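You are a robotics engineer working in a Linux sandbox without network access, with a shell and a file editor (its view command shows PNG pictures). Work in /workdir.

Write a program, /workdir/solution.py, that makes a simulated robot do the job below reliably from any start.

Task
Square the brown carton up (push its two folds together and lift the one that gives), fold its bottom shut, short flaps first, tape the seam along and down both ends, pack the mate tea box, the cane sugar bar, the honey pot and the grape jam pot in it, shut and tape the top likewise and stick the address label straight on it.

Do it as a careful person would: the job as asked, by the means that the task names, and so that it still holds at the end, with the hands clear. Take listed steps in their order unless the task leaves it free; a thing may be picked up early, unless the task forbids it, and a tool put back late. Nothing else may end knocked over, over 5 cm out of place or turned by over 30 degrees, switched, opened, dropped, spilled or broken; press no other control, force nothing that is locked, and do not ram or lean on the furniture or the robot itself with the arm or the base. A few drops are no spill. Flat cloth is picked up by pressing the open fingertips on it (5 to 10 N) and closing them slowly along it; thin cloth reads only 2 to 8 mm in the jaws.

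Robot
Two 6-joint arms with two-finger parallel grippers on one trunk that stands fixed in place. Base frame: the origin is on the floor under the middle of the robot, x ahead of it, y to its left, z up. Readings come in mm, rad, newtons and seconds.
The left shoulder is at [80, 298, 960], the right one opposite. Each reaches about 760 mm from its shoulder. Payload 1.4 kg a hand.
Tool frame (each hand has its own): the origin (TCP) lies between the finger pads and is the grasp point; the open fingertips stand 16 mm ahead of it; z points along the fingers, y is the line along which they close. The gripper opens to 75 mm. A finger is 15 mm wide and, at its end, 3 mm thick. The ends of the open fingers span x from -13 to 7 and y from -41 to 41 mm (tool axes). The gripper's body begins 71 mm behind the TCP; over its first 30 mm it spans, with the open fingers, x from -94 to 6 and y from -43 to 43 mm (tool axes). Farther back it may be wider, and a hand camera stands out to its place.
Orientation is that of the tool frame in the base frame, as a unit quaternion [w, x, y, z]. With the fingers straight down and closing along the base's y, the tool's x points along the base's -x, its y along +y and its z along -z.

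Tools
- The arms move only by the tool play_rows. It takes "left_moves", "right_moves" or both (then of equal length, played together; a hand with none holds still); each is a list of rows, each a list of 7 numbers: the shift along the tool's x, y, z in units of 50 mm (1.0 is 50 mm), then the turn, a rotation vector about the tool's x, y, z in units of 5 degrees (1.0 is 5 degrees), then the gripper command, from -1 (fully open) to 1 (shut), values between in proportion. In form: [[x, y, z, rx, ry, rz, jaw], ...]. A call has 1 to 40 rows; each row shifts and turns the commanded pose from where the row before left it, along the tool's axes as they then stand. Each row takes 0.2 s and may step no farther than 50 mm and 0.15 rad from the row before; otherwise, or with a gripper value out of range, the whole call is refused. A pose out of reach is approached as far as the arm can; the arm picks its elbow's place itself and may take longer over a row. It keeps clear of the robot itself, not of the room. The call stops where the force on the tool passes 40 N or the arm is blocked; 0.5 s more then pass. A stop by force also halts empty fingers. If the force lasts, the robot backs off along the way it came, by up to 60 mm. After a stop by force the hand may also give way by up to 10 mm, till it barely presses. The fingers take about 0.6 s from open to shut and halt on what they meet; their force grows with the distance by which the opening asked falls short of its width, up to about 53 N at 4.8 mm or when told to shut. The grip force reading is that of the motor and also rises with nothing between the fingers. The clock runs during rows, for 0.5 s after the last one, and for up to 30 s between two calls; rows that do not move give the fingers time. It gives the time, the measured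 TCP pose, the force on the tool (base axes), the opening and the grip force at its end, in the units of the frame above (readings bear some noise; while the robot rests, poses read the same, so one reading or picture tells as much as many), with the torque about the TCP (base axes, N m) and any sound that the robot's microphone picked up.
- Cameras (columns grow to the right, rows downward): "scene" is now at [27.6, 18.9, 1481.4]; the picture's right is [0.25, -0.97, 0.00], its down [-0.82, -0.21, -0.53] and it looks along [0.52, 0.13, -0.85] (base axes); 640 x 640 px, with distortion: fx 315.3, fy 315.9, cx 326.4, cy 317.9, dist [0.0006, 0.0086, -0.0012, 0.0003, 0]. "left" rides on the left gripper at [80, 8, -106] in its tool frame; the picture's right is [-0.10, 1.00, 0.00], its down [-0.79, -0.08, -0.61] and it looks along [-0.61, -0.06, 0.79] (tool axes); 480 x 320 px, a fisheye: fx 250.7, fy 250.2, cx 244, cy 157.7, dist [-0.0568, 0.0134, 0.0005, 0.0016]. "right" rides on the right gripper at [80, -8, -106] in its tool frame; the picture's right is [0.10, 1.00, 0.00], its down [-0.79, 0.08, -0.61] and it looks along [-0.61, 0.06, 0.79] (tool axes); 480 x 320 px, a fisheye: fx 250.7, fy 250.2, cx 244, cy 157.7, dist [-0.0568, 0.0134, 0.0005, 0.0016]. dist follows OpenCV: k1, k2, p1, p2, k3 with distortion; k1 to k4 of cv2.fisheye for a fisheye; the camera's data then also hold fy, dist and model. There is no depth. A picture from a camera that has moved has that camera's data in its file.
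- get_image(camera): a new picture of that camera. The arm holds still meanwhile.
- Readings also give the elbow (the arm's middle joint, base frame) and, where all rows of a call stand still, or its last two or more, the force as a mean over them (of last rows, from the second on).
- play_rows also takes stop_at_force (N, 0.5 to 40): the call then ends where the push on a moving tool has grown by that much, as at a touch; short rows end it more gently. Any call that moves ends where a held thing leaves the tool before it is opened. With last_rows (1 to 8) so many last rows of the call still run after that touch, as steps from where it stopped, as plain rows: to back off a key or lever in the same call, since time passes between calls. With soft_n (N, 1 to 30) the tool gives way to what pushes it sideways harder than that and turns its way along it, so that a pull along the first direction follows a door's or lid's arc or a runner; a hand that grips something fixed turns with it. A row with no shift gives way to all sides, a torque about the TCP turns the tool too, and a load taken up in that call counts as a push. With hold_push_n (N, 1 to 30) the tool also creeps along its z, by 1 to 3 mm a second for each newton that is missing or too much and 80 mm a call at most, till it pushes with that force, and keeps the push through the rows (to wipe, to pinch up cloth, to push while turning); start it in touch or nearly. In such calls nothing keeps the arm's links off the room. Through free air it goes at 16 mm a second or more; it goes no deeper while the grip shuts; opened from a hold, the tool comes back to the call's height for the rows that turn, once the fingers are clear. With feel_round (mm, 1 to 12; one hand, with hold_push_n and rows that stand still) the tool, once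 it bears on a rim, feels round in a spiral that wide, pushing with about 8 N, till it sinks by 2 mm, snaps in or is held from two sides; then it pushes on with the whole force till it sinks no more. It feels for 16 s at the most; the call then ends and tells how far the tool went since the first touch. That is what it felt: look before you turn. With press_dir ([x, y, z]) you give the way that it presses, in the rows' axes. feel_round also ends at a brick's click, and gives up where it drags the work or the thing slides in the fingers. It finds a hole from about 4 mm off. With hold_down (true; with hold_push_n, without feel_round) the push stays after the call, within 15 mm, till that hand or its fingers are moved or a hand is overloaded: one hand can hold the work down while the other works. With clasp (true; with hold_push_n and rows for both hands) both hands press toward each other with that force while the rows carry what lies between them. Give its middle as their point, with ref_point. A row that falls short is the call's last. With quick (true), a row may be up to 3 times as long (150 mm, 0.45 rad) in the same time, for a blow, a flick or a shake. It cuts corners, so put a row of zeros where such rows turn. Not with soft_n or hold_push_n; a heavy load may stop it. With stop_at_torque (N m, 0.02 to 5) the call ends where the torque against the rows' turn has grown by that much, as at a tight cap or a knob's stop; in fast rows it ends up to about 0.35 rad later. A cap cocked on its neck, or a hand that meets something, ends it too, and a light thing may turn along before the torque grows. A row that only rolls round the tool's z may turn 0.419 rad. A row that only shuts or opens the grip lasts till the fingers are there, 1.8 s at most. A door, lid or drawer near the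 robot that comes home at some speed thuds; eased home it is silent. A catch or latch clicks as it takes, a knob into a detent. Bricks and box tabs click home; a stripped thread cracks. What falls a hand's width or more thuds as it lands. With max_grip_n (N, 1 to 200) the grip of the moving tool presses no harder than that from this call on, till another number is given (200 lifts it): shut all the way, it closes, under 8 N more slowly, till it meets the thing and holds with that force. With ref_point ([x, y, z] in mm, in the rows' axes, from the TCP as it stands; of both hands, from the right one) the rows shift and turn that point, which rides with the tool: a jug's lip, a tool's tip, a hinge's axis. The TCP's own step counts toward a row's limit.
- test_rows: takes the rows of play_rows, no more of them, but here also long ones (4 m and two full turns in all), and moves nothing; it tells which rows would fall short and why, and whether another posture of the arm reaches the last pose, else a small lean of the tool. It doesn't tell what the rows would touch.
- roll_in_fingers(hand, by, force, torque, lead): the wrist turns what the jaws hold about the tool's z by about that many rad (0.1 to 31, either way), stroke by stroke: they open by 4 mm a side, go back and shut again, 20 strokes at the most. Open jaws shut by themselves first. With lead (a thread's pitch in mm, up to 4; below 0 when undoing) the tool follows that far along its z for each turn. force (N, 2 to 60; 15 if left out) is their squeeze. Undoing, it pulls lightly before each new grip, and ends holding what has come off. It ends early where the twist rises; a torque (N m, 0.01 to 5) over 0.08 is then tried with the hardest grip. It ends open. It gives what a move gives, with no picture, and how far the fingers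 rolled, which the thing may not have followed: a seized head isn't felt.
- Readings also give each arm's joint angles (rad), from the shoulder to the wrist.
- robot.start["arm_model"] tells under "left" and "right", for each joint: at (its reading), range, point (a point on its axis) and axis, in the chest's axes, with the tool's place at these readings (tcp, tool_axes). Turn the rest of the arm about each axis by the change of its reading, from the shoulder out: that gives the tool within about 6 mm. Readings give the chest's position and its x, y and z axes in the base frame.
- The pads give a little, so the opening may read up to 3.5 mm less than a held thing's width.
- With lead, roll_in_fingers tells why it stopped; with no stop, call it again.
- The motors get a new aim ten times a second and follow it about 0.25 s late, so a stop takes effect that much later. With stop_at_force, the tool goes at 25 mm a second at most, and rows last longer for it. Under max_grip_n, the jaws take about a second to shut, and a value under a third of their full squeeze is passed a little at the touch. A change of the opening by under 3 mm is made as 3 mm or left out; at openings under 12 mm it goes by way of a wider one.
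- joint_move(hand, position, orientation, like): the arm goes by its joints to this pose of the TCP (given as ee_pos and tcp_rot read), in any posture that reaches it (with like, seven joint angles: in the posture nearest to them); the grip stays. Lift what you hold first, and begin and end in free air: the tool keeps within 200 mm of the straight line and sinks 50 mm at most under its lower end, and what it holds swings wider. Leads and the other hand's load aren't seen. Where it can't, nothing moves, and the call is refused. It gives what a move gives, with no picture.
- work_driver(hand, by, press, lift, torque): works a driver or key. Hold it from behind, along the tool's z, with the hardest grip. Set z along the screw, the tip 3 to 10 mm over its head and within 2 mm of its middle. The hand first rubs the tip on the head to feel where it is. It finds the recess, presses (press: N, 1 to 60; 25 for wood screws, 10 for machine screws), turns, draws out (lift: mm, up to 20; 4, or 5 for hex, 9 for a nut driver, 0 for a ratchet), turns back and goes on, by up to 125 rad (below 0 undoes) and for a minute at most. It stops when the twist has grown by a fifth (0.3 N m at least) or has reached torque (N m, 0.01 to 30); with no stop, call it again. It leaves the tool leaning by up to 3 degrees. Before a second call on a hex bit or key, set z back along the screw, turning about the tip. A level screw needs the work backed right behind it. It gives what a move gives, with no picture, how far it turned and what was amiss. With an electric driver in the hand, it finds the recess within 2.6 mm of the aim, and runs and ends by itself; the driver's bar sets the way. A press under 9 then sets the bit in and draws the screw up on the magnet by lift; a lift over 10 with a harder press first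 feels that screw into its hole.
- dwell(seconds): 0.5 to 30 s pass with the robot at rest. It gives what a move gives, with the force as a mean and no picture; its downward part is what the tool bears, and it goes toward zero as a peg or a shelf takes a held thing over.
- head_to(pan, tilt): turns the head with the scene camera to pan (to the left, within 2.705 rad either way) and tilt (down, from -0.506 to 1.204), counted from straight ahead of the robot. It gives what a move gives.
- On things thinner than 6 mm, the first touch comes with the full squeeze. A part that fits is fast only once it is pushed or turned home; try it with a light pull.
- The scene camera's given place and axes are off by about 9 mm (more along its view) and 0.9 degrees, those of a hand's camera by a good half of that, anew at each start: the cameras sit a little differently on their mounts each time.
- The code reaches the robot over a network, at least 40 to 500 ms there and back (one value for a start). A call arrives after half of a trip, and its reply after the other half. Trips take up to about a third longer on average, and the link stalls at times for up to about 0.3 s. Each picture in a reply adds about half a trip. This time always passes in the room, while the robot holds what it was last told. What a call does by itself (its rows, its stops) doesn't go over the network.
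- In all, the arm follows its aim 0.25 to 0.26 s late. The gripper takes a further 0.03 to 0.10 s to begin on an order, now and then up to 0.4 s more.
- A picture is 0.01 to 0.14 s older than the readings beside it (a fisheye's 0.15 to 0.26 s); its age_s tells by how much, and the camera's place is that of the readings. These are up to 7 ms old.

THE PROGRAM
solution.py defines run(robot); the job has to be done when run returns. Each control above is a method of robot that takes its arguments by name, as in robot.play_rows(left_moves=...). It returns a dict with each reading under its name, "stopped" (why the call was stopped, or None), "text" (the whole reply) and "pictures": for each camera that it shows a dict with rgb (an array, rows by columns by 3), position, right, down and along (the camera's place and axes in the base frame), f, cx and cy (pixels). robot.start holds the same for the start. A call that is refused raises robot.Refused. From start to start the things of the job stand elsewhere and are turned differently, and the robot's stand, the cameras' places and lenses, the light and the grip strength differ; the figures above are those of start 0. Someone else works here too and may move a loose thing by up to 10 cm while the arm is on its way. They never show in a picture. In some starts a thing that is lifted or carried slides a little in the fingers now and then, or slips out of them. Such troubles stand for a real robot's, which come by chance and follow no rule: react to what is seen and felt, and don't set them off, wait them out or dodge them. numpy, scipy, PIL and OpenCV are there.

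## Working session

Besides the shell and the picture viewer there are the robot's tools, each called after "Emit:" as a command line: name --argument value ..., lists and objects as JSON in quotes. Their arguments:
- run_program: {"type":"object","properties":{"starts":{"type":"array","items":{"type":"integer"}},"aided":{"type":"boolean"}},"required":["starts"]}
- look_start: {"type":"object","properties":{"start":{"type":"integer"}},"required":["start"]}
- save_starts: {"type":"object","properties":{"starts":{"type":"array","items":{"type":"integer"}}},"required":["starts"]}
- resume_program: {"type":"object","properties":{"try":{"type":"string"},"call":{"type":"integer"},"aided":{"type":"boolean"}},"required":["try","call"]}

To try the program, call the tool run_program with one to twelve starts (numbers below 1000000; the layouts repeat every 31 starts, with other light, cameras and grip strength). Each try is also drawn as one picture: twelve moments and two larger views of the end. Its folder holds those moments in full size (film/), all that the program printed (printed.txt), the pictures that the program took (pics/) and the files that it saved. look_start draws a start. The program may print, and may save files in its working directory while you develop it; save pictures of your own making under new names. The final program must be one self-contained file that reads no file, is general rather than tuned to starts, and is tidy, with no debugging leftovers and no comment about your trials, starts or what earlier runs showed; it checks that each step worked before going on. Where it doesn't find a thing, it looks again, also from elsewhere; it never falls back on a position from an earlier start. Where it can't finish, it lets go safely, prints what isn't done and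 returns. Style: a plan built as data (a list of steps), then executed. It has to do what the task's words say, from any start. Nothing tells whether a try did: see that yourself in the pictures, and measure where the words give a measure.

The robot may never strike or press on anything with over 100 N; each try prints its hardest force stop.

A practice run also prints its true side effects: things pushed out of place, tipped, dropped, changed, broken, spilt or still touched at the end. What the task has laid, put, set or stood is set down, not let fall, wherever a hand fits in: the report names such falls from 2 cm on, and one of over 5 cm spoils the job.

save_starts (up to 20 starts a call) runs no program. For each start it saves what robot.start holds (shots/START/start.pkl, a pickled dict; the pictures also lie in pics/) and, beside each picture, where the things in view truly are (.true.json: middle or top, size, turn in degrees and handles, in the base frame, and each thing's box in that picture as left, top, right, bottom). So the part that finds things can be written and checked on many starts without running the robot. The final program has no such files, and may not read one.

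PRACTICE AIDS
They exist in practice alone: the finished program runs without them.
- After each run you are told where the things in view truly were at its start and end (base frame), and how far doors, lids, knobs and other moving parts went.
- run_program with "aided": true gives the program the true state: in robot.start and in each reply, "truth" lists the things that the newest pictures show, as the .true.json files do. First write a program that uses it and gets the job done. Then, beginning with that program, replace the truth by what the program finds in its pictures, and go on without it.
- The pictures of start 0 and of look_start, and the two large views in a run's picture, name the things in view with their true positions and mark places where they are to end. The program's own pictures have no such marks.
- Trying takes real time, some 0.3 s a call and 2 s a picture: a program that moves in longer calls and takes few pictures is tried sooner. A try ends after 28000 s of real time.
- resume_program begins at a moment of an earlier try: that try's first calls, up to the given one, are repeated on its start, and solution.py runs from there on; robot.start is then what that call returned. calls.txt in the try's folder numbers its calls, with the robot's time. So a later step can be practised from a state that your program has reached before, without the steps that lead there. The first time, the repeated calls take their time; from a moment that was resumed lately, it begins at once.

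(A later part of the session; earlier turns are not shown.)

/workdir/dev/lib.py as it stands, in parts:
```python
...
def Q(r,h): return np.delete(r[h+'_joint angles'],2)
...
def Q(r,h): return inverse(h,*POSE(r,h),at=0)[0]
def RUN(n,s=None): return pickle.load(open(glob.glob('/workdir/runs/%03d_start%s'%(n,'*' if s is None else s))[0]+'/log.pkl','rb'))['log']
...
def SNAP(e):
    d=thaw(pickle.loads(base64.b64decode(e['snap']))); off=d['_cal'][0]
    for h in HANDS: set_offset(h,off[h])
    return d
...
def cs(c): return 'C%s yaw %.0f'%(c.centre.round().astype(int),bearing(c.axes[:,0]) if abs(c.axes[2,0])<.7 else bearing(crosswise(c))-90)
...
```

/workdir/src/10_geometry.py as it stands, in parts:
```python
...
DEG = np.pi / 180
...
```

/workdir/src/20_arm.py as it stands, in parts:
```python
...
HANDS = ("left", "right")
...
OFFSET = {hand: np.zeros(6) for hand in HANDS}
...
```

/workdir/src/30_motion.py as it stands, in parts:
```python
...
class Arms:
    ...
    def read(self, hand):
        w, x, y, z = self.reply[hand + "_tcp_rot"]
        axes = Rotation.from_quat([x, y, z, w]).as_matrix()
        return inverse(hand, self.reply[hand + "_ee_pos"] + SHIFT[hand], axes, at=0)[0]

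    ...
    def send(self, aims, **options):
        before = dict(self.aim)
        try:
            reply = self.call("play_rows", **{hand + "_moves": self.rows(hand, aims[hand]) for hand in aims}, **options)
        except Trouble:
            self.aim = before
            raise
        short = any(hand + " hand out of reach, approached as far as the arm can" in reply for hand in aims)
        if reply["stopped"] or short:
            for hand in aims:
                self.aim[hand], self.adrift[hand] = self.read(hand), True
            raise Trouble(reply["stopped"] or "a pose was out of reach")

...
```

```bash
cd /workdir; for d in runs/112_*; do echo == $d; grep " lab0" $d/out.txt | sed -n '7p;9p;$p' | cut -c1-110; done; echo; grep " lab0" runs/112_start2/out.txt | cut -c1-125 | sed -n '1,40p'; cat src/78_label_steps.py src/66_label_plans.py
```

```text
== runs/112_start0
#570 lab0 [2 23] yaw 0 tilt 0 z[0 15] C[447 -19] 148 | l[-46  26   4] F[-1  0  0] | r[34 29 21] F[0  0 -1]
#576 lab0 [1 24] yaw 0 tilt 0 z[0 2] C[447 -19] 148 | l[-97  26  60] F[-1  0  1] | r[31 26 -2] F[0  0 -8]
#617 lab0 [1 24] yaw 0 tilt 0 z[0 0] C[447 -19] 148 | l[-52  47  12] F[0 0 1] | r[89 -58  -4] F[ 0   0 -11]
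== runs/112_start12
#650 lab0 [-4 26] yaw 0 tilt 0 z[0 15] C[449 -12] 148 | l[-46  27   3] F[-1  0 -1] | r[36 26 22] F[0  0 -2]
#656 lab0 [-5 26] yaw 0 tilt 0 z[0 1] C[449 -11] 148 | l[-97  27  59] F[-2  0  0] | r[32 20 -6] F[0  0 -7]
#697 lab0 [-5 26] yaw 0 tilt 0 z[0 0] C[449 -12] 148 | l[-55  50  12] F[-1  0  1] | r[91 -62  -7] F[ 0   0 -10
== runs/112_start17
#656 lab0 [-5 30] yaw 1 tilt 0 z[0 15] C[453 -13] 147 | l[-45  27   5] F[0  0 -2] | r[34 29 20] F[0  0 -1]
#662 lab0 [-7 31] yaw 1 tilt 0 z[0 2] C[453 -13] 147 | l[-95  28  60] F[-2  0  0] | r[33 25 -6] F[0  0 -6]
#703 lab0 [-7 31] yaw 1 tilt 0 z[0 0] C[453 -13] 147 | l[-57  55  11] F[-2 -1  3] | r[90 -58  -6] F[0 -1 -9]
== runs/112_start2
#600 lab0 [0 19] yaw -7 tilt 4 z[0 18] C[452 -15] 151 | l[-45  35   7] F[5 -2 -4] | r[37 26 19] F[0  0 -1]
#606 lab0 [-1 19] yaw -9 tilt 0 z[0 1] C[451 -14] 152 | l[-94  51  61] F[9 -4 -4] | r[34 24 -5] F[0  0 -7]
#647 lab0 [-1 19] yaw -9 tilt 0 z[0 1] C[451 -14] 152 | l[-48  56  15] F[-1  0  1] | r[90 -59  -6] F[ 0  -1 -1
== runs/112_start20
#599 lab0 [-3 25] yaw 0 tilt 1 z[0 15] C[453 -11] 148 | l[-46  26   4] F[3  0 -3] | r[32 28 20] F[0  0 -1]
#606 lab0 [-5 26] yaw 1 tilt 0 z[0 1] C[453 -12] 148 | l[-95  25  60] F[1  0 -2] | r[31 24 -5] F[0 -1 -7]
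#647 lab0 [-5 26] yaw 1 tilt 0 z[0 0] C[453 -12] 148 | l[-57  46  14] F[0  0 -1] | r[90 -59  -6] F[ 0   0 -10]
== runs/112_start26
#606 lab0 [-1 22] yaw 1 tilt 0 z[0 16] C[445 -16] 147 | l[-46  26   4] F[-2  0  0] | r[37 28 22] F[0  1 -2]
#612 lab0 [-4 22] yaw 1 tilt 0 z[0 3] C[445 -16] 147 | l[-93  27  63] F[-5  1  2] | r[34 22 -5] F[0  0 -8]
#653 lab0 [-4 22] yaw 1 tilt 0 z[0 0] C[445 -16] 147 | l[-56  45  13] F[0 0 0] | r[92 -59  -6] F[ 0   0 -10]
== runs/112_start27
#607 lab0 [-5 26] yaw 0 tilt 0 z[0 16] C[454 -18] 148 | l[-47  29   3] F[3  0 -3] | r[37 28 22] F[0  1 -2]
#613 lab0 [-8 26] yaw 0 tilt 0 z[0 0] C[454 -18] 148 | l[-99  29  61] F[7 -1 -3] | r[35 24 -5] F[0  0 -7]
#654 lab0 [-8 26] yaw 0 tilt 0 z[0 1] C[454 -18] 148 | l[-62  52  12] F[-1  0  1] | r[94 -59  -6] F[ 0   1 -10
== runs/112_start28
== runs/112_start29
== runs/112_start30
#581 lab0 [-1 24] yaw 0 tilt 0 z[0 15] C[446 -42] 146 | l[-45  27   3] F[-3  1  0] | r[35 24 23] F[0  1 -3]
#588 lab0 [-2 24] yaw 0 tilt 0 z[0 0] C[446 -42] 146 | l[-92  25  58] F[-12   2   4] | r[33 21 -5] F[0  0 -7]
#629 lab0 [-2 24] yaw 0 tilt 0 z[0 0] C[446 -42] 146 | l[-55  46   9] F[-1  0  2] | r[90 -63  -6] F[ 0   0 -10
== runs/112_start4
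#661 lab0 [-9 23] yaw -2 tilt 6 z[0 20] C[451 -43] 149 | l[-48  33   2] F[3  0 -4] | r[36 30 19] F[1  0 -1]
#667 lab0 [-10  23] yaw -2 tilt 6 z[0 5] C[451 -43] 149 | l[-98  46  58] F[6  0 -4] | r[33 26 -3] F[0  0 -7]
#708 lab0 [-22  24] yaw 4 tilt 0 z[0 0] C[443 -44] 152 | l[-61  52  10] F[-1  0  1] | r[89 -56  -6] F[ 0   0 -
== runs/112_start9
#602 lab0 [-3 23] yaw -1 tilt 0 z[0 16] C[506 -28] 155 | l[-46  29   5] F[2  0 -2] | r[34 25 10] F[0 0 1]
#608 lab0 [-4 24] yaw -1 tilt 0 z[0 0] C[506 -28] 155 | l[-96  29  60] F[3  0 -1] | r[30 25 -7] F[0  0 -7]
#649 lab0 [-3 24] yaw -1 tilt 0 z[0 1] C[505 -28] 155 | l[-56  50  12] F[0 0 1] | r[85 -59  -5] F[ 0   0 -11]

#577 lab0 [1 25] yaw -6 tilt 33 z[17 78] C[452 -16] 151 | l[-37  35  68] F[8 -3 -2]
#580 lab0 [1 22] yaw -6 tilt 32 z[0 59] C[452 -16] 151 | l[-37  33  49] F[5 -2 -1]
#583 lab0 [3 21] yaw -6 tilt 19 z[0 38] C[452 -16] 151 | l[-40  33  27] F[4 -2 -2]
#588 lab0 [2 22] yaw -6 tilt 10 z[0 24] C[452 -16] 151 | l[-42  36  13] F[6 -2 -2]
#591 lab0 [0 21] yaw -6 tilt 5 z[0 19] C[452 -16] 151 | l[-45  36   8] F[5 -2 -3]
#597 lab0 [1 21] yaw -7 tilt 5 z[0 19] C[452 -16] 151 | l[-44  35   7] F[4 -1 -4]
#600 lab0 [0 19] yaw -7 tilt 4 z[0 18] C[452 -15] 151 | l[-45  35   7] F[5 -2 -4] | r[37 26 19] F[0  0 -1]
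#603 lab0 [0 18] yaw -8 tilt 3 z[0 18] C[451 -14] 152 | l[-45  34   7] F[6 -2 -4] | r[33 24 -4] F[0  0 -7]
#606 lab0 [-1 19] yaw -9 tilt 0 z[0 1] C[451 -14] 152 | l[-94  51  61] F[9 -4 -4] | r[34 24 -5] F[0  0 -7]
#615 lab0 [-1 19] yaw -9 tilt 0 z[0 1] C[451 -14] 152 | l[37 18 19] F[1 0 0] | r[91 -59  -6] F[ 0   0 -10]
#617 lab0 [-1 19] yaw -9 tilt 0 z[0 1] C[451 -14] 152 | l[32 18 -4] F[0  0 -6] | r[91 -59  -6] F[ 0   0 -10]
#619 lab0 [-1 19] yaw -9 tilt 0 z[0 1] C[451 -14] 152 | l[37 19 14] F[-1  0  1] | r[91 -59  -6] F[ 0   0 -10]
#621 lab0 [-1 19] yaw -9 tilt 0 z[0 1] C[451 -14] 152 | l[10 22 -4] F[0  0 -6] | r[91 -59  -6] F[ 0   0 -10]
#623 lab0 [-1 19] yaw -9 tilt 0 z[0 1] C[451 -14] 152 | l[15 22 15] F[0 0 1] | r[90 -59  -6] F[ 0   0 -10]
#625 lab0 [-1 19] yaw -9 tilt 0 z[0 1] C[451 -14] 152 | l[-10  25  -3] F[0  0 -6] | r[91 -59  -6] F[ 0   0 -10]
#627 lab0 [-1 19] yaw -9 tilt 0 z[0 1] C[451 -14] 152 | l[-6 26 13] F[-1  0  2] | r[90 -59  -6] F[ 0   0 -10]
#629 lab0 [-1 19] yaw -9 tilt 0 z[0 2] C[451 -14] 152 | l[-32  27  -3] F[0  0 -6] | r[90 -59  -6] F[ 0   0 -10]
#631 lab0 [-1 19] yaw -9 tilt 0 z[0 2] C[451 -14] 152 | l[-27  28  13] F[-1  0  2] | r[90 -59  -6] F[ 0   0 -10]
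#633 lab0 [-1 19] yaw -9 tilt 0 z[0 2] C[451 -14] 152 | l[-53  31  -3] F[0  0 -6] | r[90 -59  -6] F[ 0   0 -10]
#635 lab0 [-1 19] yaw -9 tilt 0 z[0 2] C[451 -14] 152 | l[-50  32  14] F[-1  0  2] | r[90 -59  -6] F[ 0   0 -10]
#637 lab0 [-1 19] yaw -9 tilt 0 z[0 2] C[451 -14] 152 | l[34 16 -4] F[0  0 -6] | r[90 -59  -6] F[ 0   0 -10]
#639 lab0 [-1 19] yaw -9 tilt 0 z[0 2] C[451 -14] 152 | l[-53  31  15] F[0 0 1] | r[90 -59  -6] F[ 0  -1 -10]
#641 lab0 [-1 19] yaw -9 tilt 0 z[0 1] C[451 -14] 152 | l[32 -5 -4] F[0  0 -6] | r[90 -59  -6] F[ 0  -1 -10]
#643 lab0 [-1 19] yaw -9 tilt 0 z[0 0] C[451 -14] 152 | l[-56  10  14] F[-1  0  2] | r[90 -59  -6] F[ 0  -1 -10]
#645 lab0 [-1 19] yaw -9 tilt 0 z[0 0] C[451 -14] 152 | l[37 39 -5] F[0  0 -6] | r[90 -59  -6] F[ 0  -1 -10]
#647 lab0 [-1 19] yaw -9 tilt 0 z[0 1] C[451 -14] 152 | l[-48  56  15] F[-1  0  1] | r[90 -59  -6] F[ 0  -1 -10]
# ---------------------------------------------------------------- steps with the label


def find_label_on_carton(job):
    job.park()
    middle = job.carton.centre[:2]
    pose, shown = STUCK_LABEL.find(job.eyes.look(), middle - 90, middle + 90)
    if shown < 0.3:
        raise Trouble("the label is not on the carton")
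    yaw = bearing(job.carton.axes[:, 0])
    job.label_on = vec(*pose[:2], yaw + wrap(pose[2] - yaw, 180))
    return job.label_on


def stick_label(job):
    """Peels the label off its feeder and lays it on the carton's top."""
    arms = job.arms
    if job.label_on is not None:
        return
    pose = job.locate("label")
    obstacles = FLOOR + job.around("label") + solids("label", pose)[:1]
    lay, pin = sound(label_paths(pose, job.carton.shut(), obstacles), "stick the label on")
    hand, helper, (peeling, sticking) = lay.hand, pin.hand, np.split(lay.q, [len(PEELING)])
    arms.begin({hand: peeling[0]}, job.everything(), 24)
    for q in peeling[1:3]:
        arms.play({hand: q}, 10)
        arms.settle({hand: q})
    arms.grip(0, hand)
    arms.play({hand: peeling[3:]}, 8)
    arms.travel(hand, sticking[0], job.everything(), pace=25, trailing=DROOPING_LABEL)
    for q in sticking[1:6]:
        arms.play({hand: q}, 8)
        arms.settle({hand: q})
    arms.play({hand: loaded(hand, sticking[5], -Z * 1.5)}, 6)
    arms.travel(helper, pin.q[0], job.everything(), 0)
    arms.play({helper: pin.q[1]}, 12)
    arms.settle({helper: pin.q[1]}, 3)
    arms.play({helper: [pin.q[2], loaded(helper, pin.q[2], -Z * 8)]}, 6)
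    arms.grip(10, hand)
    arms.play({hand: sticking[6:]}, 6)
    arms.relax(helper)
    arms.shift({helper: Z * 60})
    find_label_on_carton(job)


def smooth_label(job):
    arms = job.arms
    wipe, hold = sound(wiping_paths(job.label_on, job.carton.shut(), FLOOR + job.around()), "smooth the label down")
    hand, helper = wipe.hand, hold.hand
    arms.begin({hand: wipe.q[0], helper: hold.q[0]}, job.everything(), 0)
    arms.play({helper: [hold.q[1], loaded(helper, hold.q[1], -Z * 12)]}, 8)
    for above, first, last, off in wipe.q.reshape(-1, 4, 6):
        arms.play({hand: [above, first, loaded(hand, first, -Z * 7)]}, 8)
        arms.play({hand: [loaded(hand, q, -Z * 4.5) for q in (first, last)] + [off]}, 8)
    arms.relax(helper)
    arms.shift({hand: Z * 40, helper: Z * 50})


def check_label(job):
    if abs(find_label_on_carton(job)[2] - bearing(job.carton.axes[:, 0])) > 10:
        raise Trouble("the label is not straight")
# ---------------------------------------------------------------- ways of handling the label
# Its stops tell how far the fingertips are behind and above their grip on the label, and their tilt.

FEEDER_TOP, LABEL_ASIDE = TABLE + 75, 28
PEELING = ((54, 11, 78), (22, 2, 78), (0, 0, 78), (0, 9, 78), (4, 26, 78), (19, 46, 78), (40, 71, 78))
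STICKING = ((0, 100, 72), (-6, 65, 72), (-6, 45, 72), (-4, 25, 70), (0, 10, 68), (3, 4, 66), (12, 5, 66), (25, 6, 66),
            (45, 15, 66), (53, 60, 66))
WIPING = [(0, x, x) for x in (42, 20, -2, -24, -46)] + [(y, 44, -48) for y in (0, -23, 23)]
DROOPING_LABEL = np.array([(x, 0, z, 30) for x in (-15, 15) for z in (50, 90)], float)


def label_paths(pose, carton, obstacles):
    """One hand peels the label off by its free end and lays it on the carton, far end first; the other pins it there."""
    swing, roll, less = grid(range(-75, 76, 15), (90, 270), (0, 8, 16, 24))
    grip = np.column_stack([np.full(len(swing), -43), -swing * 0.3, np.zeros(len(swing))])
    dislike, near = (swing / 30) ** 2 + less / 10, obstacles + carton.boxes(work=range(4, 8), by=FINGERS)

    def stations(middle, yaw, stops, less):
        return [(middle + grip @ rot_z(yaw).T - heading(yaw + swing) * back + Z * high,
                 pointing(yaw + swing, tilt - less, 0, roll), near, dislike) for back, high, tilt in stops]

    both = (stations(vec(*pose[:2], FEEDER_TOP - 1), pose[2], PEELING, less)
            + stations(carton.place(0, LABEL_ASIDE, TOP), bearing(carton.axes[:, 0]), STICKING, 0))
    _, lay = easiest(Path(hand, both, 14, stride=360, roomy=10, rigid=True) for hand in HANDS)
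    head, tilt, roll = grid(range(0, 360, 45), (0, 15, 30), range(0, 360, 90))
    axes, near = pointing(head, tilt, 0, roll), obstacles + carton.boxes(work=range(4, 8)) + [lay.balls(len(PEELING) + 5)]
    pin = Path(OTHER[lay.hand], [(carton.place(35, LABEL_ASIDE, TOP + high), axes, near, tilt / 30)
                                 for high in (60, 16, 0)], 0, roomy=20, rigid=True)
    return effort([lay, pin]), lay, pin


def wiping_paths(pose, carton, obstacles):
    """The shut fingertips of one hand press the label on, dab by dab and then in strokes; the other holds the carton down."""
    tilt, roll = grid((10, 25, 40), (90, 270))
    axes, near = pointing(pose[2], tilt, 0, roll), obstacles + carton.boxes(work=range(4, 8))
    stations = [(vec(*pose[:2], carton.centre[2] + TOP + high) + rot_z(pose[2]) @ vec(x, y, 0), axes, near, abs(tilt - 25) / 30)
                for y, first, last in WIPING for x, high in ((first, 16), (first, 0), (last, 0), (last, 16))]
    head, tilt, roll, x, y = grid(range(0, 360, 45), (10, 25, 40), range(0, 360, 90), (-90, -45, 0, 45, 90), (-55, 55))
    spots, axes, options = carton.place(x, y, TOP + 2), pointing(head, tilt, 0, roll), []
    for hand in HANDS:
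        wipe = Path(hand, stations, 0, roomy=10, rigid=True)
        clear = near + [wipe.balls(step) for step in (-7, -6, -3, -2)]
        hold = Path(OTHER[hand], [(spots + Z * high, axes, clear, tilt / 60) for high in (45, 0)], 0, roomy=25, rigid=True)
        options.append((effort([wipe, hold]), wipe, hold))
    return cheapest(options, 0)
```

```bash
cd /workdir; cat dev/_l.py; for s in 2 4; do echo == $s; grep -n "find label\|STAGE\|stage" runs/112_start$s/out.txt | tail -8 | cut -c1-160; awk '/^#55[0-9]|^#56[0-9]|^#57[0-6]/' runs/112_start2/out.txt | head -0; done; sed -n '/^#56[0-9]/,/^#577/p' runs/112_start2/out.txt | cut -c1-200 | tail -22; ls runs/112_start2 runs/112_start2/film; ls runs/112_start2/pics | tail -5
```

```text
_play=Arms.play
def _p(self,paths,pace=30):
    names=[f.name for f in traceback.extract_stack()[-2:]]
    _play(self,paths,pace)
    c=JOB.carton
    if ('smooth_label' in names or 'stick_label' in names) and min(norm(self.tip(h)-c.place(0,0,TOP)) for h in HANDS)<130:
        pic('scene'); l=SPY.T['address label']; k=SPY.T['brown carton']; R=rot_z(k['yaw']-180); mid=np.array(k['centre'])+R@vec(0,77,0)
        o='#%d lab%d %s yaw %d tilt %d z%s C%s %d'%(SPY.n,SPY.n-l['n'],I(((l['centre']-mid)@R)[:2]),wrap(l['yaw']-90-k['yaw'],180),l['tilt'],I(vec(*l['foot_top_z'])-845),I(mid[:2]),k['yaw'])
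        for h in HANDS:
            p=(self.tip(h)-c.place(0,0,TOP))@c.axes
            if p[2]<80: o+=' | %s%s F%s'%(h[0],I(p),I(self.push(h)@c.axes))
        log(o)
Arms.play=_p
== 2
6:#4 find label scene [393 313  -3] 0.93 [-7 -7  0]
14:#31 find label scene [397 322  -4] 0.77 [-3  2 -1]
36:#85 find label scene [397 322  -4] 0.78 [-3  2 -1]
176:#566 find label scene [397 322  -4] 0.73 [-3  2 -1]
== 4
6:#4 find label scene [486 217  22] 0.89 [0 22  0]
14:#31 find label scene [485 197  22] 0.89 [-1  2  0]
177:#622 find label scene [485 197  22] 0.88 [-1  2  0]
#565 find gun scene [485 -362   -1] 0.57 [5 -1 -2]
== #565 put_gun_back done t=1353 cpu 0
#566 find label scene [397 322  -4] 0.73 [-3  2 -1]
#577 lab0 [1 25] yaw -6 tilt 33 z[17 78] C[452 -16] 151 | l[-37  35  68] F[8 -3 -2]
runs/112_start2:
calls.txt
film
film.png
log.pkl
out.txt
pics
printed.txt
solution.py

runs/112_start2/film:
00_0s.png
01_218s.png
02_571s.png
03_1016s.png
04_1208s.png
05_1382s.png
06_1410s.png
07_1450s.png
08_1465s.png
09_1488s.png
10_1515s.png
11_1543s.png
693_scene.png
695_scene.json
695_scene.png
700_scene.json
700_scene.png
```

```bash
cd /workdir; cat dev/lib.py; cat dev/z.py; cat src/55_eyes.py src/70_job.py
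```

```text
import glob,pickle,numpy as np
np.set_printoptions(precision=1,suppress=True,linewidth=170)
exec(''.join(open(f).read() for f in sorted(glob.glob('/workdir/src/*.py'))))
def LOG(n): return pickle.load(open(glob.glob('/workdir/runs/%03d_*'%n)[0]+'/log.pkl','rb'))
def Q(r,h): return np.delete(r[h+'_joint angles'],2)
import json,time
def truth(i):
    T={}
    for c in ['scene','left','right']:
        for t in json.load(open(f'/workdir/shots/{i}/pics/000_{c}.true.json'))['things']: T.setdefault(t['name'],t)
    return T
TN={'tea':'mate tea box','sugar':'cane sugar bar','honey':'honey pot','jam':'grape jam pot','label':'address label','gun':'red tape gun'}
def layout(i):
    """flat carton, poses"""
    T=truth(i); P={k:vec(*(T[n]['centre']+rot_z(T[n]['yaw'])@vec(32,9.5,0)*(k=='gun'))[:2],T[n]['yaw']+90*(k=='label')) for k,n in TN.items() if n in T}
    P.update({k:vec(*v) for k,v in json.load(open('/workdir/dev/extra.json')).get(str(i),{}).items() if k not in P and k!='table'})
    t=T['brown carton inside']; R=rot_z(t['yaw']); return lying(np.array(t['top'])+R@vec(0,44.5,0),t['yaw'],2),P
def around(P,*skip): return [s for k,p in P.items() if k not in skip for s in solids(k,p)]
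def POSE(r,h):
    w,x,y,z=r[h+'_tcp_rot']; return np.array(r[h+'_ee_pos'],float),Rotation.from_quat([x,y,z,w]).as_matrix()
def Q(r,h): return inverse(h,*POSE(r,h),at=0)[0]
def RUN(n,s=None): return pickle.load(open(glob.glob('/workdir/runs/%03d_start%s'%(n,'*' if s is None else s))[0]+'/log.pkl','rb'))['log']
def dump(n,s,first,last,hands=HANDS):
    for e in RUN(n,s):
        if first<=e['n']<=last and e['name']!='get_image':
            r=e['reply']; o='#%d t%.0f'%(e['n'],r['time_s'])
            for h in hands:
                p,R=POSE(r,h); ap,aR=e['aim'][h]
                o+=' | %s tip%s aim%s F%s z%s w%.0f'%(h[0],(p+R@TIP).round().astype(int),(ap+aR@TIP-p-R@TIP).round().astype(int),np.round(r[h+'_ft_force']).astype(int),(R[:,2]*10).round().astype(int),r[h+'_gripper_width'])
            print(o,r.get('heard',''))
import base64
def thaw(v):
    if isinstance(v,list): return [thaw(x) for x in v]
        d={k:thaw(x) for k,x in v.items() if k!='__c'}
        if '__c' not in v: return d
        o=object.__new__(globals()[v['__c']]); o.__dict__.update(d); return o
    return v
def SNAP(e):
    d=thaw(pickle.loads(base64.b64decode(e['snap']))); off=d['_cal'][0]
    for h in HANDS: set_offset(h,off[h])
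    return d
def dump(n,s,first,last,hands=HANDS):
    for e in RUN(n,s):
        if first<=e['n']<=last and e['name']!='get_image':
            d=SNAP(e); a=object.__new__(Arms); a.reply=e['reply']; a.aim=e['aim']; a.load=d['_load']; r=a.reply; o='#%d t%.0f'%(e['n'],r['time_s'])
            for h in hands:
                o+=' | %s%s lag%s F%s M%s w%.0f'%(h[0],a.tip(h).round().astype(int),(place_of(h,a.aimed(h))-a.tip(h)).round().astype(int),a.push(h).round().astype(int),np.round(r[h+'_ft_force']).astype(int),r[h+'_gripper_width'])
            print(o.replace('  ',' ').replace('  ',' ').replace('[ ','['),r.get('heard',''),(r.get('stopped') or '')[:40])
def arms_of(e):
    d=SNAP(e); a=object.__new__(Arms); a.reply=e['reply']; a.aim=e['aim']; a.load=d['_load']; ey=object.__new__(Eyes); ey.arms=a; _,ey.errors,ey.mounts=d['_cal']; return a,ey,d
def view_of(e,cam=None):
    a,ey,d=arms_of(e); cam=cam or list(e['pictures'])[0]; a.call=lambda *x,**k:{'pictures':e['pictures']}; return ey.look(cam),a,d
def table(i):
    n,r,l=json.load(open('/workdir/dev/extra.json'))[str(i)]['table']; P=layout(i)[1]
    if l-r<1270: m=np.clip((l+r)/2,-150,100); r,l=min(r,m-640),max(l,m+640)
    return round((n-12)/50)*50,r,l
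def failed(i):
    P,c,t=pickle.load(open(f'/tmp/fail_{i}.pkl','rb')); return P,Carton(**c),t
def cs(c): return 'C%s yaw %.0f'%(c.centre.round().astype(int),bearing(c.axes[:,0]) if abs(c.axes[2,0])<.7 else bearing(crosswise(c))-90)
FRICTION = vec(0.5, 0.8, 0.8, 0.1, 0.08, 0.08)
def _push(self, hand, at=TIP):
    q = self.joints(hand)
    torque = STIFFNESS * (self.aimed(hand) - self.bearing_load(hand, q))
    lever = jacobian(hand, q, self.tip(hand, at))[:3].T
    return np.linalg.lstsq(lever / FRICTION[:, None], torque / FRICTION, rcond=None)[0]
Arms.push=_push
def I(v): return str(np.round(v).astype(int)).replace('  ',' ').replace('  ',' ').replace('[ ','[')
"""z.py cols half width  run_start:n,n,n ... : scene crops round the carton"""
from vis import *
import sys
ims=[]; cols,half,width=map(int,sys.argv[1:4])
for a in sys.argv[4:]:
    r,ns=a.split(':'); n,s=r.split('_'); L=RUN(int(n),s)
    for k in map(int,ns.split(',')):
        e=[e for e in L if e['pictures'] and e['n']<=k][-1]; cam=list(e['pictures'])[0]; v=View(e['pictures'][cam]); im=v.rgb
        if cam=='scene':
            d=SNAP(e); u=v.project(d['carton'].centre+Z*30).astype(int); im=im[max(0,u[1]-half):u[1]+half,max(0,u[0]-half):u[0]+half]
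        im=cv2.resize(np.ascontiguousarray(im),None,fx=width/im.shape[1],fy=width/im.shape[1],interpolation=cv2.INTER_CUBIC); cv2.putText(im,'%s #%d'%(r,e['n']),(3,14),0,.5,(255,255,0),1); ims.append(im)
mont(ims,cols)
# ---------------------------------------------------------------- looking

HEAD_PANS, HEAD_TILT = (0.0, 0.25, -0.25), 1.05
SURVEY_POSTURES = {
    "left": ((17, 24, 118, 16, -58, -52), (-21, 47, 64, 65, -61, -36), (-46, 45, 58, 68, 25, -91),
             (-15, 38, 67, 73, 1, 6), (-57, 51, 64, 68, 34, 101), (0, -29, 156, 15, -17, 106)),
    "right": ((-22, 24, 109, 51, 55, 92), (31, -16, 149, -14, 28, 105), (53, 19, 98, 62, -31, 51),
              (18, 29, 86, 48, -4, -35), (34, 41, 70, 78, -12, -100), (75, 32, 104, 30, -64, -98))}
CAMERA_SPREAD = {"scene": vec(7, 6, 9, 0.55, 0.55, 0.55), **dict.fromkeys(HANDS, vec(4.5, 3.5, 6, 0.3, 0.3, 0.3))}
JOINT_SPREAD, VIEW_SPREAD = vec(0.45, 0.35, 0.5, 2.7, 1.8, 2.5), vec(1.2, 1.2, 1.2, 0.2, 0.2, 0.2)
LANDMARKS = ("flat", "honey", "jam", "label", "tea", "sugar")


class Eyes:
    """Takes pictures and knows how far off the cameras sit on their mounts."""

    def __init__(self, arms):
        self.arms, self.errors, self.mounts = arms, {camera: np.zeros(6) for camera in CAMERA_SPREAD}, {}
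        for hand in HANDS:
            view, (point, axes) = View(arms.reply["pictures"][hand]), forward(hand, arms.read(hand))
            self.mounts[hand] = axes.T @ (view.position - point), axes.T @ view.axes

    def corrected(self, view):
        if view.camera == "scene":
            return view.moved(self.errors["scene"])
        point, axes = forward(view.camera, view.joints + misreading(view.camera, view.joints))
        other, (place, attitude), error = copy.copy(view), self.mounts[view.camera], self.errors[view.camera]
        other.position, other.axes = point + axes @ (place + error[:3]), axes @ from_rotvec(error[3:] * DEG) @ attitude
        return other

    def raw(self, camera):
        view = View(self.arms.call("get_image", camera=camera)["pictures"][camera])
        view.camera = camera
        if camera in HANDS:
            axes = view.axes @ self.mounts[camera][1].T
            view.joints = inverse(camera, view.position + SHIFT[camera] - axes @ self.mounts[camera][0], axes, at=0)[0]
        view.tones = tones_of(self.corrected(view), [self.arms.balls(hand) for hand in HANDS])
        view.shades = np.where(np.isnan(view.tones), np.nan, view.rgb / 100).astype(np.float32)
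        return view

    def look(self, camera="scene"):
        return self.corrected(self.raw(camera))

    def calibrate(self, views, poses):
        """Finds the joints' offsets and the cameras' errors with which all views agree on where the things are."""
        def model(numbers):
            sixes, places = numbers[:-3 * len(poses)].reshape(-1, 6), numbers[-3 * len(poses):].reshape(-1, 3)
            self.errors = dict(zip(CAMERA_SPREAD, sixes))
            for hand, offset in zip(HANDS, sixes[3:]):
                set_offset(hand, offset * DEG)
            seen = [self.corrected(view).moved(change) for view, change in zip(views, [np.zeros(6), *sixes[5:]])]
            return [(seen[k], image, placed(edges, places[n])) for k, n, image, edges in sights]

        spread = np.concatenate([*CAMERA_SPREAD.values(), *[JOINT_SPREAD] * 2, *[VIEW_SPREAD] * (len(views) - 1)])
        numbers = start = np.r_[spread * 0, np.ravel(list(poses.values()))]
        for rough, reaches in ((True, (32, 22, 14, 9, 6, 4)), (False, (3, 2))):
            sights = [(k, n, LOOKS[name].image(view) if rough else view.shades, LOOKS[name].outline(view, pose))
                      for k, view in enumerate(views) for n, (name, pose) in enumerate(poses.items())
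                      if name == "flat" or not np.isnan(sample(view.tones, view.project(vec(*pose[:2], TABLE)))).any()]
            numbers, trust = refine(model, start, np.r_[spread, (40, 40, 5) * len(poses)], reaches, first=numbers)
        model(numbers)
        return trust.mean()

    def carton(self, guesses):
        """The carton as the likeliest of the guesses has it, about where that stands or else where most card shows."""
        view = self.look()
        middle = LOOKS["flat"].spots(view, *WORK_AREA)[0][0]
        elsewhere = [guess.but(centre=vec(*middle, guess.centre[2]), axes=rot_z(turn) @ guess.axes)
                     for guess in guesses for turn in (0, 65, -65)]
        for tries in (guesses, elsewhere):
            _, shown, carton = max((fit_carton(view, guess) for guess in tries), key=lambda fit: fit[0])
            if shown > 0.6:
                return carton
        raise Trouble("the carton is not to be seen as it should stand")


# ---------------------------------------------------------------- keeping track of things

TABLE_SPOTS = np.column_stack(grid((420, 620), (-450, -150, 150, 450)))


class Job:
    """The robot, and what it knows of the things on the table."""

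    def __init__(self, arms, eyes):
        self.arms, self.eyes = arms, eyes
        self.poses, self.table, self.carton, self.guesses = {}, None, None, []
        self.gun_home = self.gun_ready = self.label_on = None
        self.packed, self.attempt = [], 0

    def around(self, *skip):
        skip += tuple(load.name for load in self.arms.load.values() if load)
        return Bench({name: pose for name, pose in self.poses.items() if name not in skip}, *self.table)

    def everything(self, *skip):
        return FLOOR + self.around(*skip) + self.carton.boxes() if self.carton else UNKNOWN_ROOM

    def park(self):
        for hand in sorted(HANDS, key=lambda hand: -self.arms.tip(hand)[2]):
            self.arms.park(hand, self.everything())

    def expect(self, *states):
        """Notes how the carton should stand after the next move, and how else it may."""
        self.guesses = [*states, self.carton]

    def look_at_carton(self):
        self.carton = (self.guesses or [self.carton])[0]
        self.park()
        self.carton, self.guesses = self.eyes.carton(self.guesses or [self.carton]), []
        return self.carton

    def views(self, near):
        """Pictures of the table: from the head, and then from above its parts, beginning at `near`."""
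        self.park()
        yield self.eyes.look()
        for spot in sorted([near, *TABLE_SPOTS], key=lambda spot: norm(spot - near)):
            cost, path = easiest(vantage_path(hand, self.eyes.mounts[hand], spot, self.everything())
                                 for hand in HANDS if not self.arms.load[hand])
            if cost < 10:
                self.arms.begin({path.hand: path.q[0]}, self.everything(), FULL_OPENING)
                yield self.eyes.look(path.hand)

    def locate(self, name):
        for view in self.views(self.poses.get(name, vec(500, 0))[:2]):
            sights = find_things(view, [name], self.carton, self.poses)
            if sights:
                self.poses |= sights
                return sights[name]
        raise Trouble(f"the {name} is nowhere to be seen")

    def confirm(self, name, hand, within):
        """Finds a thing's pose more exactly from the hand that is about to take it."""
        pose, shown = LOOKS[name].confirm(self.eyes.look(hand), self.poses[name])
        if shown < 0.2 or norm(pose[:2] - self.poses[name][:2]) > within:
            raise Trouble(f"the {name} is not where it was")
        self.poses[name] = pose


def survey(job):
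    """Calibrates the arms and cameras on the things that lie about, and finds them all."""
    arms, eyes = job.arms, job.eyes

    def take_stock(view):
        sights = find_things(view, LOOKS)
        if "flat" not in sights:
            raise Trouble("the flat carton is not to be seen")
        x, y, yaw = sights["flat"] = right_way_round(view, sights["flat"])
        job.poses = {name: pose for name, pose in sights.items() if name != "flat"} | {"leaflet": find_leaflet(view)}
        job.table, job.carton = find_table(view), lying(vec(x, y, 0) - heading(yaw) * WIDTH / 2, yaw, 2)
        return sights

    job.park()
    arms.call("head_to", pan=HEAD_PANS[job.attempt % len(HEAD_PANS)], tilt=HEAD_TILT)
    views = [eyes.raw("scene")]
    sights = take_stock(views[0])
    for hand in HANDS:
        for posture in SURVEY_POSTURES[hand]:
            arms.travel(hand, vec(*posture) * DEG, job.everything())
            views.append(eyes.raw(hand))
        arms.park(hand, job.everything())
    if eyes.calibrate(views, {name: sights[name] for name in LANDMARKS if name in sights}) < 0.3:
        raise Trouble("the cameras do not agree on where things are")
    for name in sorted(LOOKS.keys() - take_stock(eyes.look()).keys()):
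        job.locate(name)
```

```bash
cd /workdir/dev; python3 - <<'E'
exec(open('/workdir/dev/lib.py').read())
for s,a,b in ((2,560,580),(4,620,636),(0,533,549)):
    L=RUN(112,s)
    e=[e for e in L if e['n']<=b][-1]; d=SNAP(e)
    print(s,cs(d['carton']),'label',d['poses']['label'],'off',{h:(OFFSET[h]/DEG).round(1) for h in HANDS})
    print(e.keys())
E
python3 z.py 4 70 350 112_2:577,591,606,647 112_4:634,658,676,712; grep -n "calib\|true off\|offs" ../runs/112_start2/out.txt | head -5
```

```text
2 C[450 -16 792] yaw -29 label [396.6 321.9  -3.6] off {'left': array([ 0. , -0.4,  0. ,  1. , -0.6,  0.7]), 'right': array([-0.6,  0.1, -0.4, -0.2,  0.1, -7. ])}
dict_keys(['n', 'name', 'kw', 'T', 'pictures', 'truth', 'aim', 'asked', 'reply', 'snap', 'where'])
4 C[449 -43 792] yaw -31 label [485.5 197.2  21.6] off {'left': array([-0.3, -0.3, -0. ,  4.4,  3.3,  2.3]), 'right': array([-0.3,  0. ,  0.1,  0.4, -0.3,  1.5])}
dict_keys(['n', 'name', 'kw', 'T', 'pictures', 'truth', 'aim', 'asked', 'reply', 'snap', 'where'])
0 C[448 -21 792] yaw -31 label [629.  326.5 -30.9] off {'left': array([-0. , -0.2, -0.2, -3.6,  0.9, -0.8]), 'right': array([-0.3, -0.1, -0.3, -4.1,  0.8,  5.1])}
dict_keys(['n', 'name', 'kw', 'T', 'pictures', 'truth', 'aim', 'asked', 'reply', 'snap', 'where'])
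(700, 1400, 3)
8:calibrated 0.43
```

View /workdir/v/a.png

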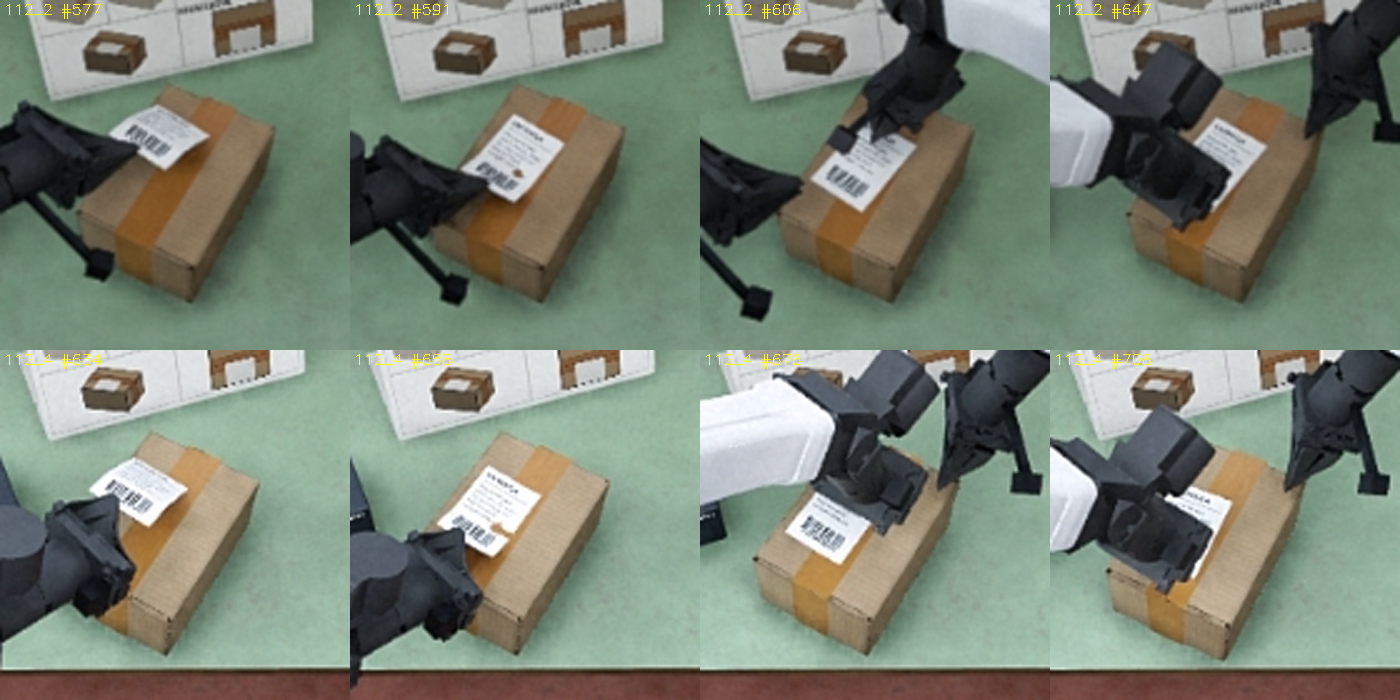

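```bash
cd /workdir/dev; python3 z.py 4 60 350 112_4:680,704,708,799 112_2:799 112_0:799 112_9:799 112_17:799; tail -5 ../runs/112_start4/out.txt | cut -c1-200; python3 - <<'E'
exec(open('/workdir/dev/lib.py').read())
L=RUN(112,4)
for e in L[-14:]:
    if e['truth']:
        for t in e['truth']:
            if t['name']=='address label': print(e['n'],t)
E
```

```text
(700, 1400, 3)
#708 lab0 [-22  24] yaw 4 tilt 0 z[0 0] C[443 -44] 152 | l[-61  52  10] F[-1  0  1] | r[89 -56  -6] F[ 0   0 -10]
== #710 smooth_label done t=1428 cpu 0
#713 find stuck scene [434 -11 156] 0.92 [ -1    1 -180]
== #713 check_label done t=1436 cpu 0
FINISHED
700 {'name': 'address label', 'centre': [454.0, -18.0, 848.0], 'size': [76.0, 114.0, 0.0], 'yaw': -123.0, 'tilt': 6, 'foot_top_z': [845.0, 850.0]}
701 {'name': 'address label', 'centre': [454.0, -18.0, 848.0], 'size': [76.0, 114.0, 0.0], 'yaw': -123.0, 'tilt': 6, 'foot_top_z': [845.0, 850.0]}
702 {'name': 'address label', 'centre': [454.0, -18.0, 848.0], 'size': [76.0, 114.0, 0.0], 'yaw': -123.0, 'tilt': 6, 'foot_top_z': [845.0, 850.0]}
703 {'name': 'address label', 'centre': [454.0, -18.0, 848.0], 'size': [76.0, 114.0, 0.0], 'yaw': -123.0, 'tilt': 6, 'foot_top_z': [845.0, 850.0]}
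704 {'name': 'address label', 'centre': [454.0, -18.0, 848.0], 'size': [76.0, 114.0, 0.0], 'yaw': -123.0, 'tilt': 6, 'foot_top_z': [845.0, 850.0]}
705 {'name': 'address label', 'centre': [454.0, -18.0, 848.0], 'size': [76.0, 114.0, 0.0], 'yaw': -123.0, 'tilt': 6, 'foot_top_z': [845.0, 850.0]}
706 {'name': 'address label', 'centre': [454.0, -18.0, 848.0], 'size': [76.0, 114.0, 0.0], 'yaw': -123.0, 'tilt': 6, 'foot_top_z': [845.0, 850.0]}
707 {'name': 'address label', 'centre': [435.0, -12.0, 845.0], 'size': [76.0, 114.0, 0.0], 'yaw': -114.0, 'tilt': 0, 'foot_top_z': [845.0, 845.0]}
708 {'name': 'address label', 'centre': [435.0, -12.0, 845.0], 'size': [76.0, 114.0, 0.0], 'yaw': -114.0, 'tilt': 0, 'foot_top_z': [845.0, 845.0]}
709 {'name': 'address label', 'centre': [435.0, -12.0, 845.0], 'size': [76.0, 114.0, 0.0], 'yaw': -114.0, 'tilt': 0, 'foot_top_z': [845.0, 846.0]}
710 {'name': 'address label', 'centre': [435.0, -12.0, 845.0], 'size': [76.0, 114.0, 0.0], 'yaw': -114.0, 'tilt': 0, 'foot_top_z': [845.0, 846.0]}
711 {'name': 'address label', 'centre': [435.0, -12.0, 845.0], 'size': [76.0, 114.0, 0.0], 'yaw': -114.0, 'tilt': 0, 'foot_top_z': [845.0, 846.0]}
712 {'name': 'address label', 'centre': [435.0, -12.0, 845.0], 'size': [76.0, 114.0, 0.0], 'yaw': -114.0, 'tilt': 0, 'foot_top_z': [845.0, 846.0]}
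713 {'name': 'address label', 'centre': [435.0, -12.0, 845.0], 'size': [76.0, 114.0, 0.0], 'yaw': -114.0, 'tilt': 0, 'foot_top_z': [845.0, 846.0]}
```

View /workdir/v/a.png

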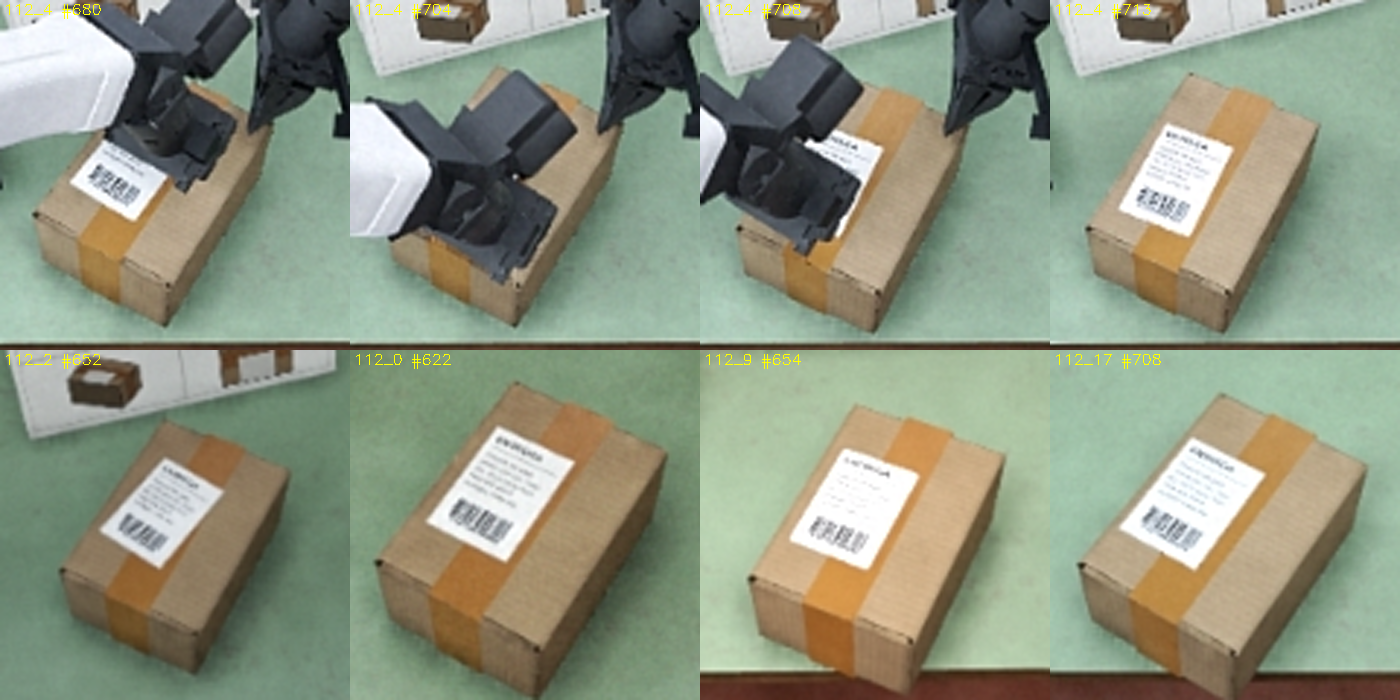

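```bash
cd /workdir/dev; python3 - <<'E'
exec(open('/workdir/dev/lib.py').read())
import re
for s in (29,12,28,17):
    L=RUN(112,s)
    k=0
    for i,e in enumerate(L):
        r=e['reply']
        if r and r.get('stopped') and 'blocked' in r['stopped']:
            k+=1
            if s==29 and k>2: continue
            p=[x for x in L[:i] if x['name']=='play_rows'][-1]
            rows={h:len(e['kw'].get(h+'_moves',[])) for h in HANDS}
            print('==',s,e['n'],e['where'][-3:],rows,'dt %.1f'%(r['time_s']-p['reply']['time_s']), r['stopped'])
            print('   ',r['text'][:330].replace('\n',' | '))
            for h in HANDS:
                if rows[h]:
                    print('   ',h,'prev dq',((p['aim'][h]-Q(p['reply'],h))/DEG).round(1),'aim step',((e['aim'][h]-p['aim'][h])/DEG).round(1),'moved',((Q(r,h)-Q(p['reply'],h))/DEG).round(1),'q',(Q(r,h)/DEG).round(0),'F',r[h+'_ft_force'])
E
```

```text
Traceback (most recent call last):
  File "<stdin>", line 12, in <module>
AttributeError: 'list' object has no attribute 'get'
```

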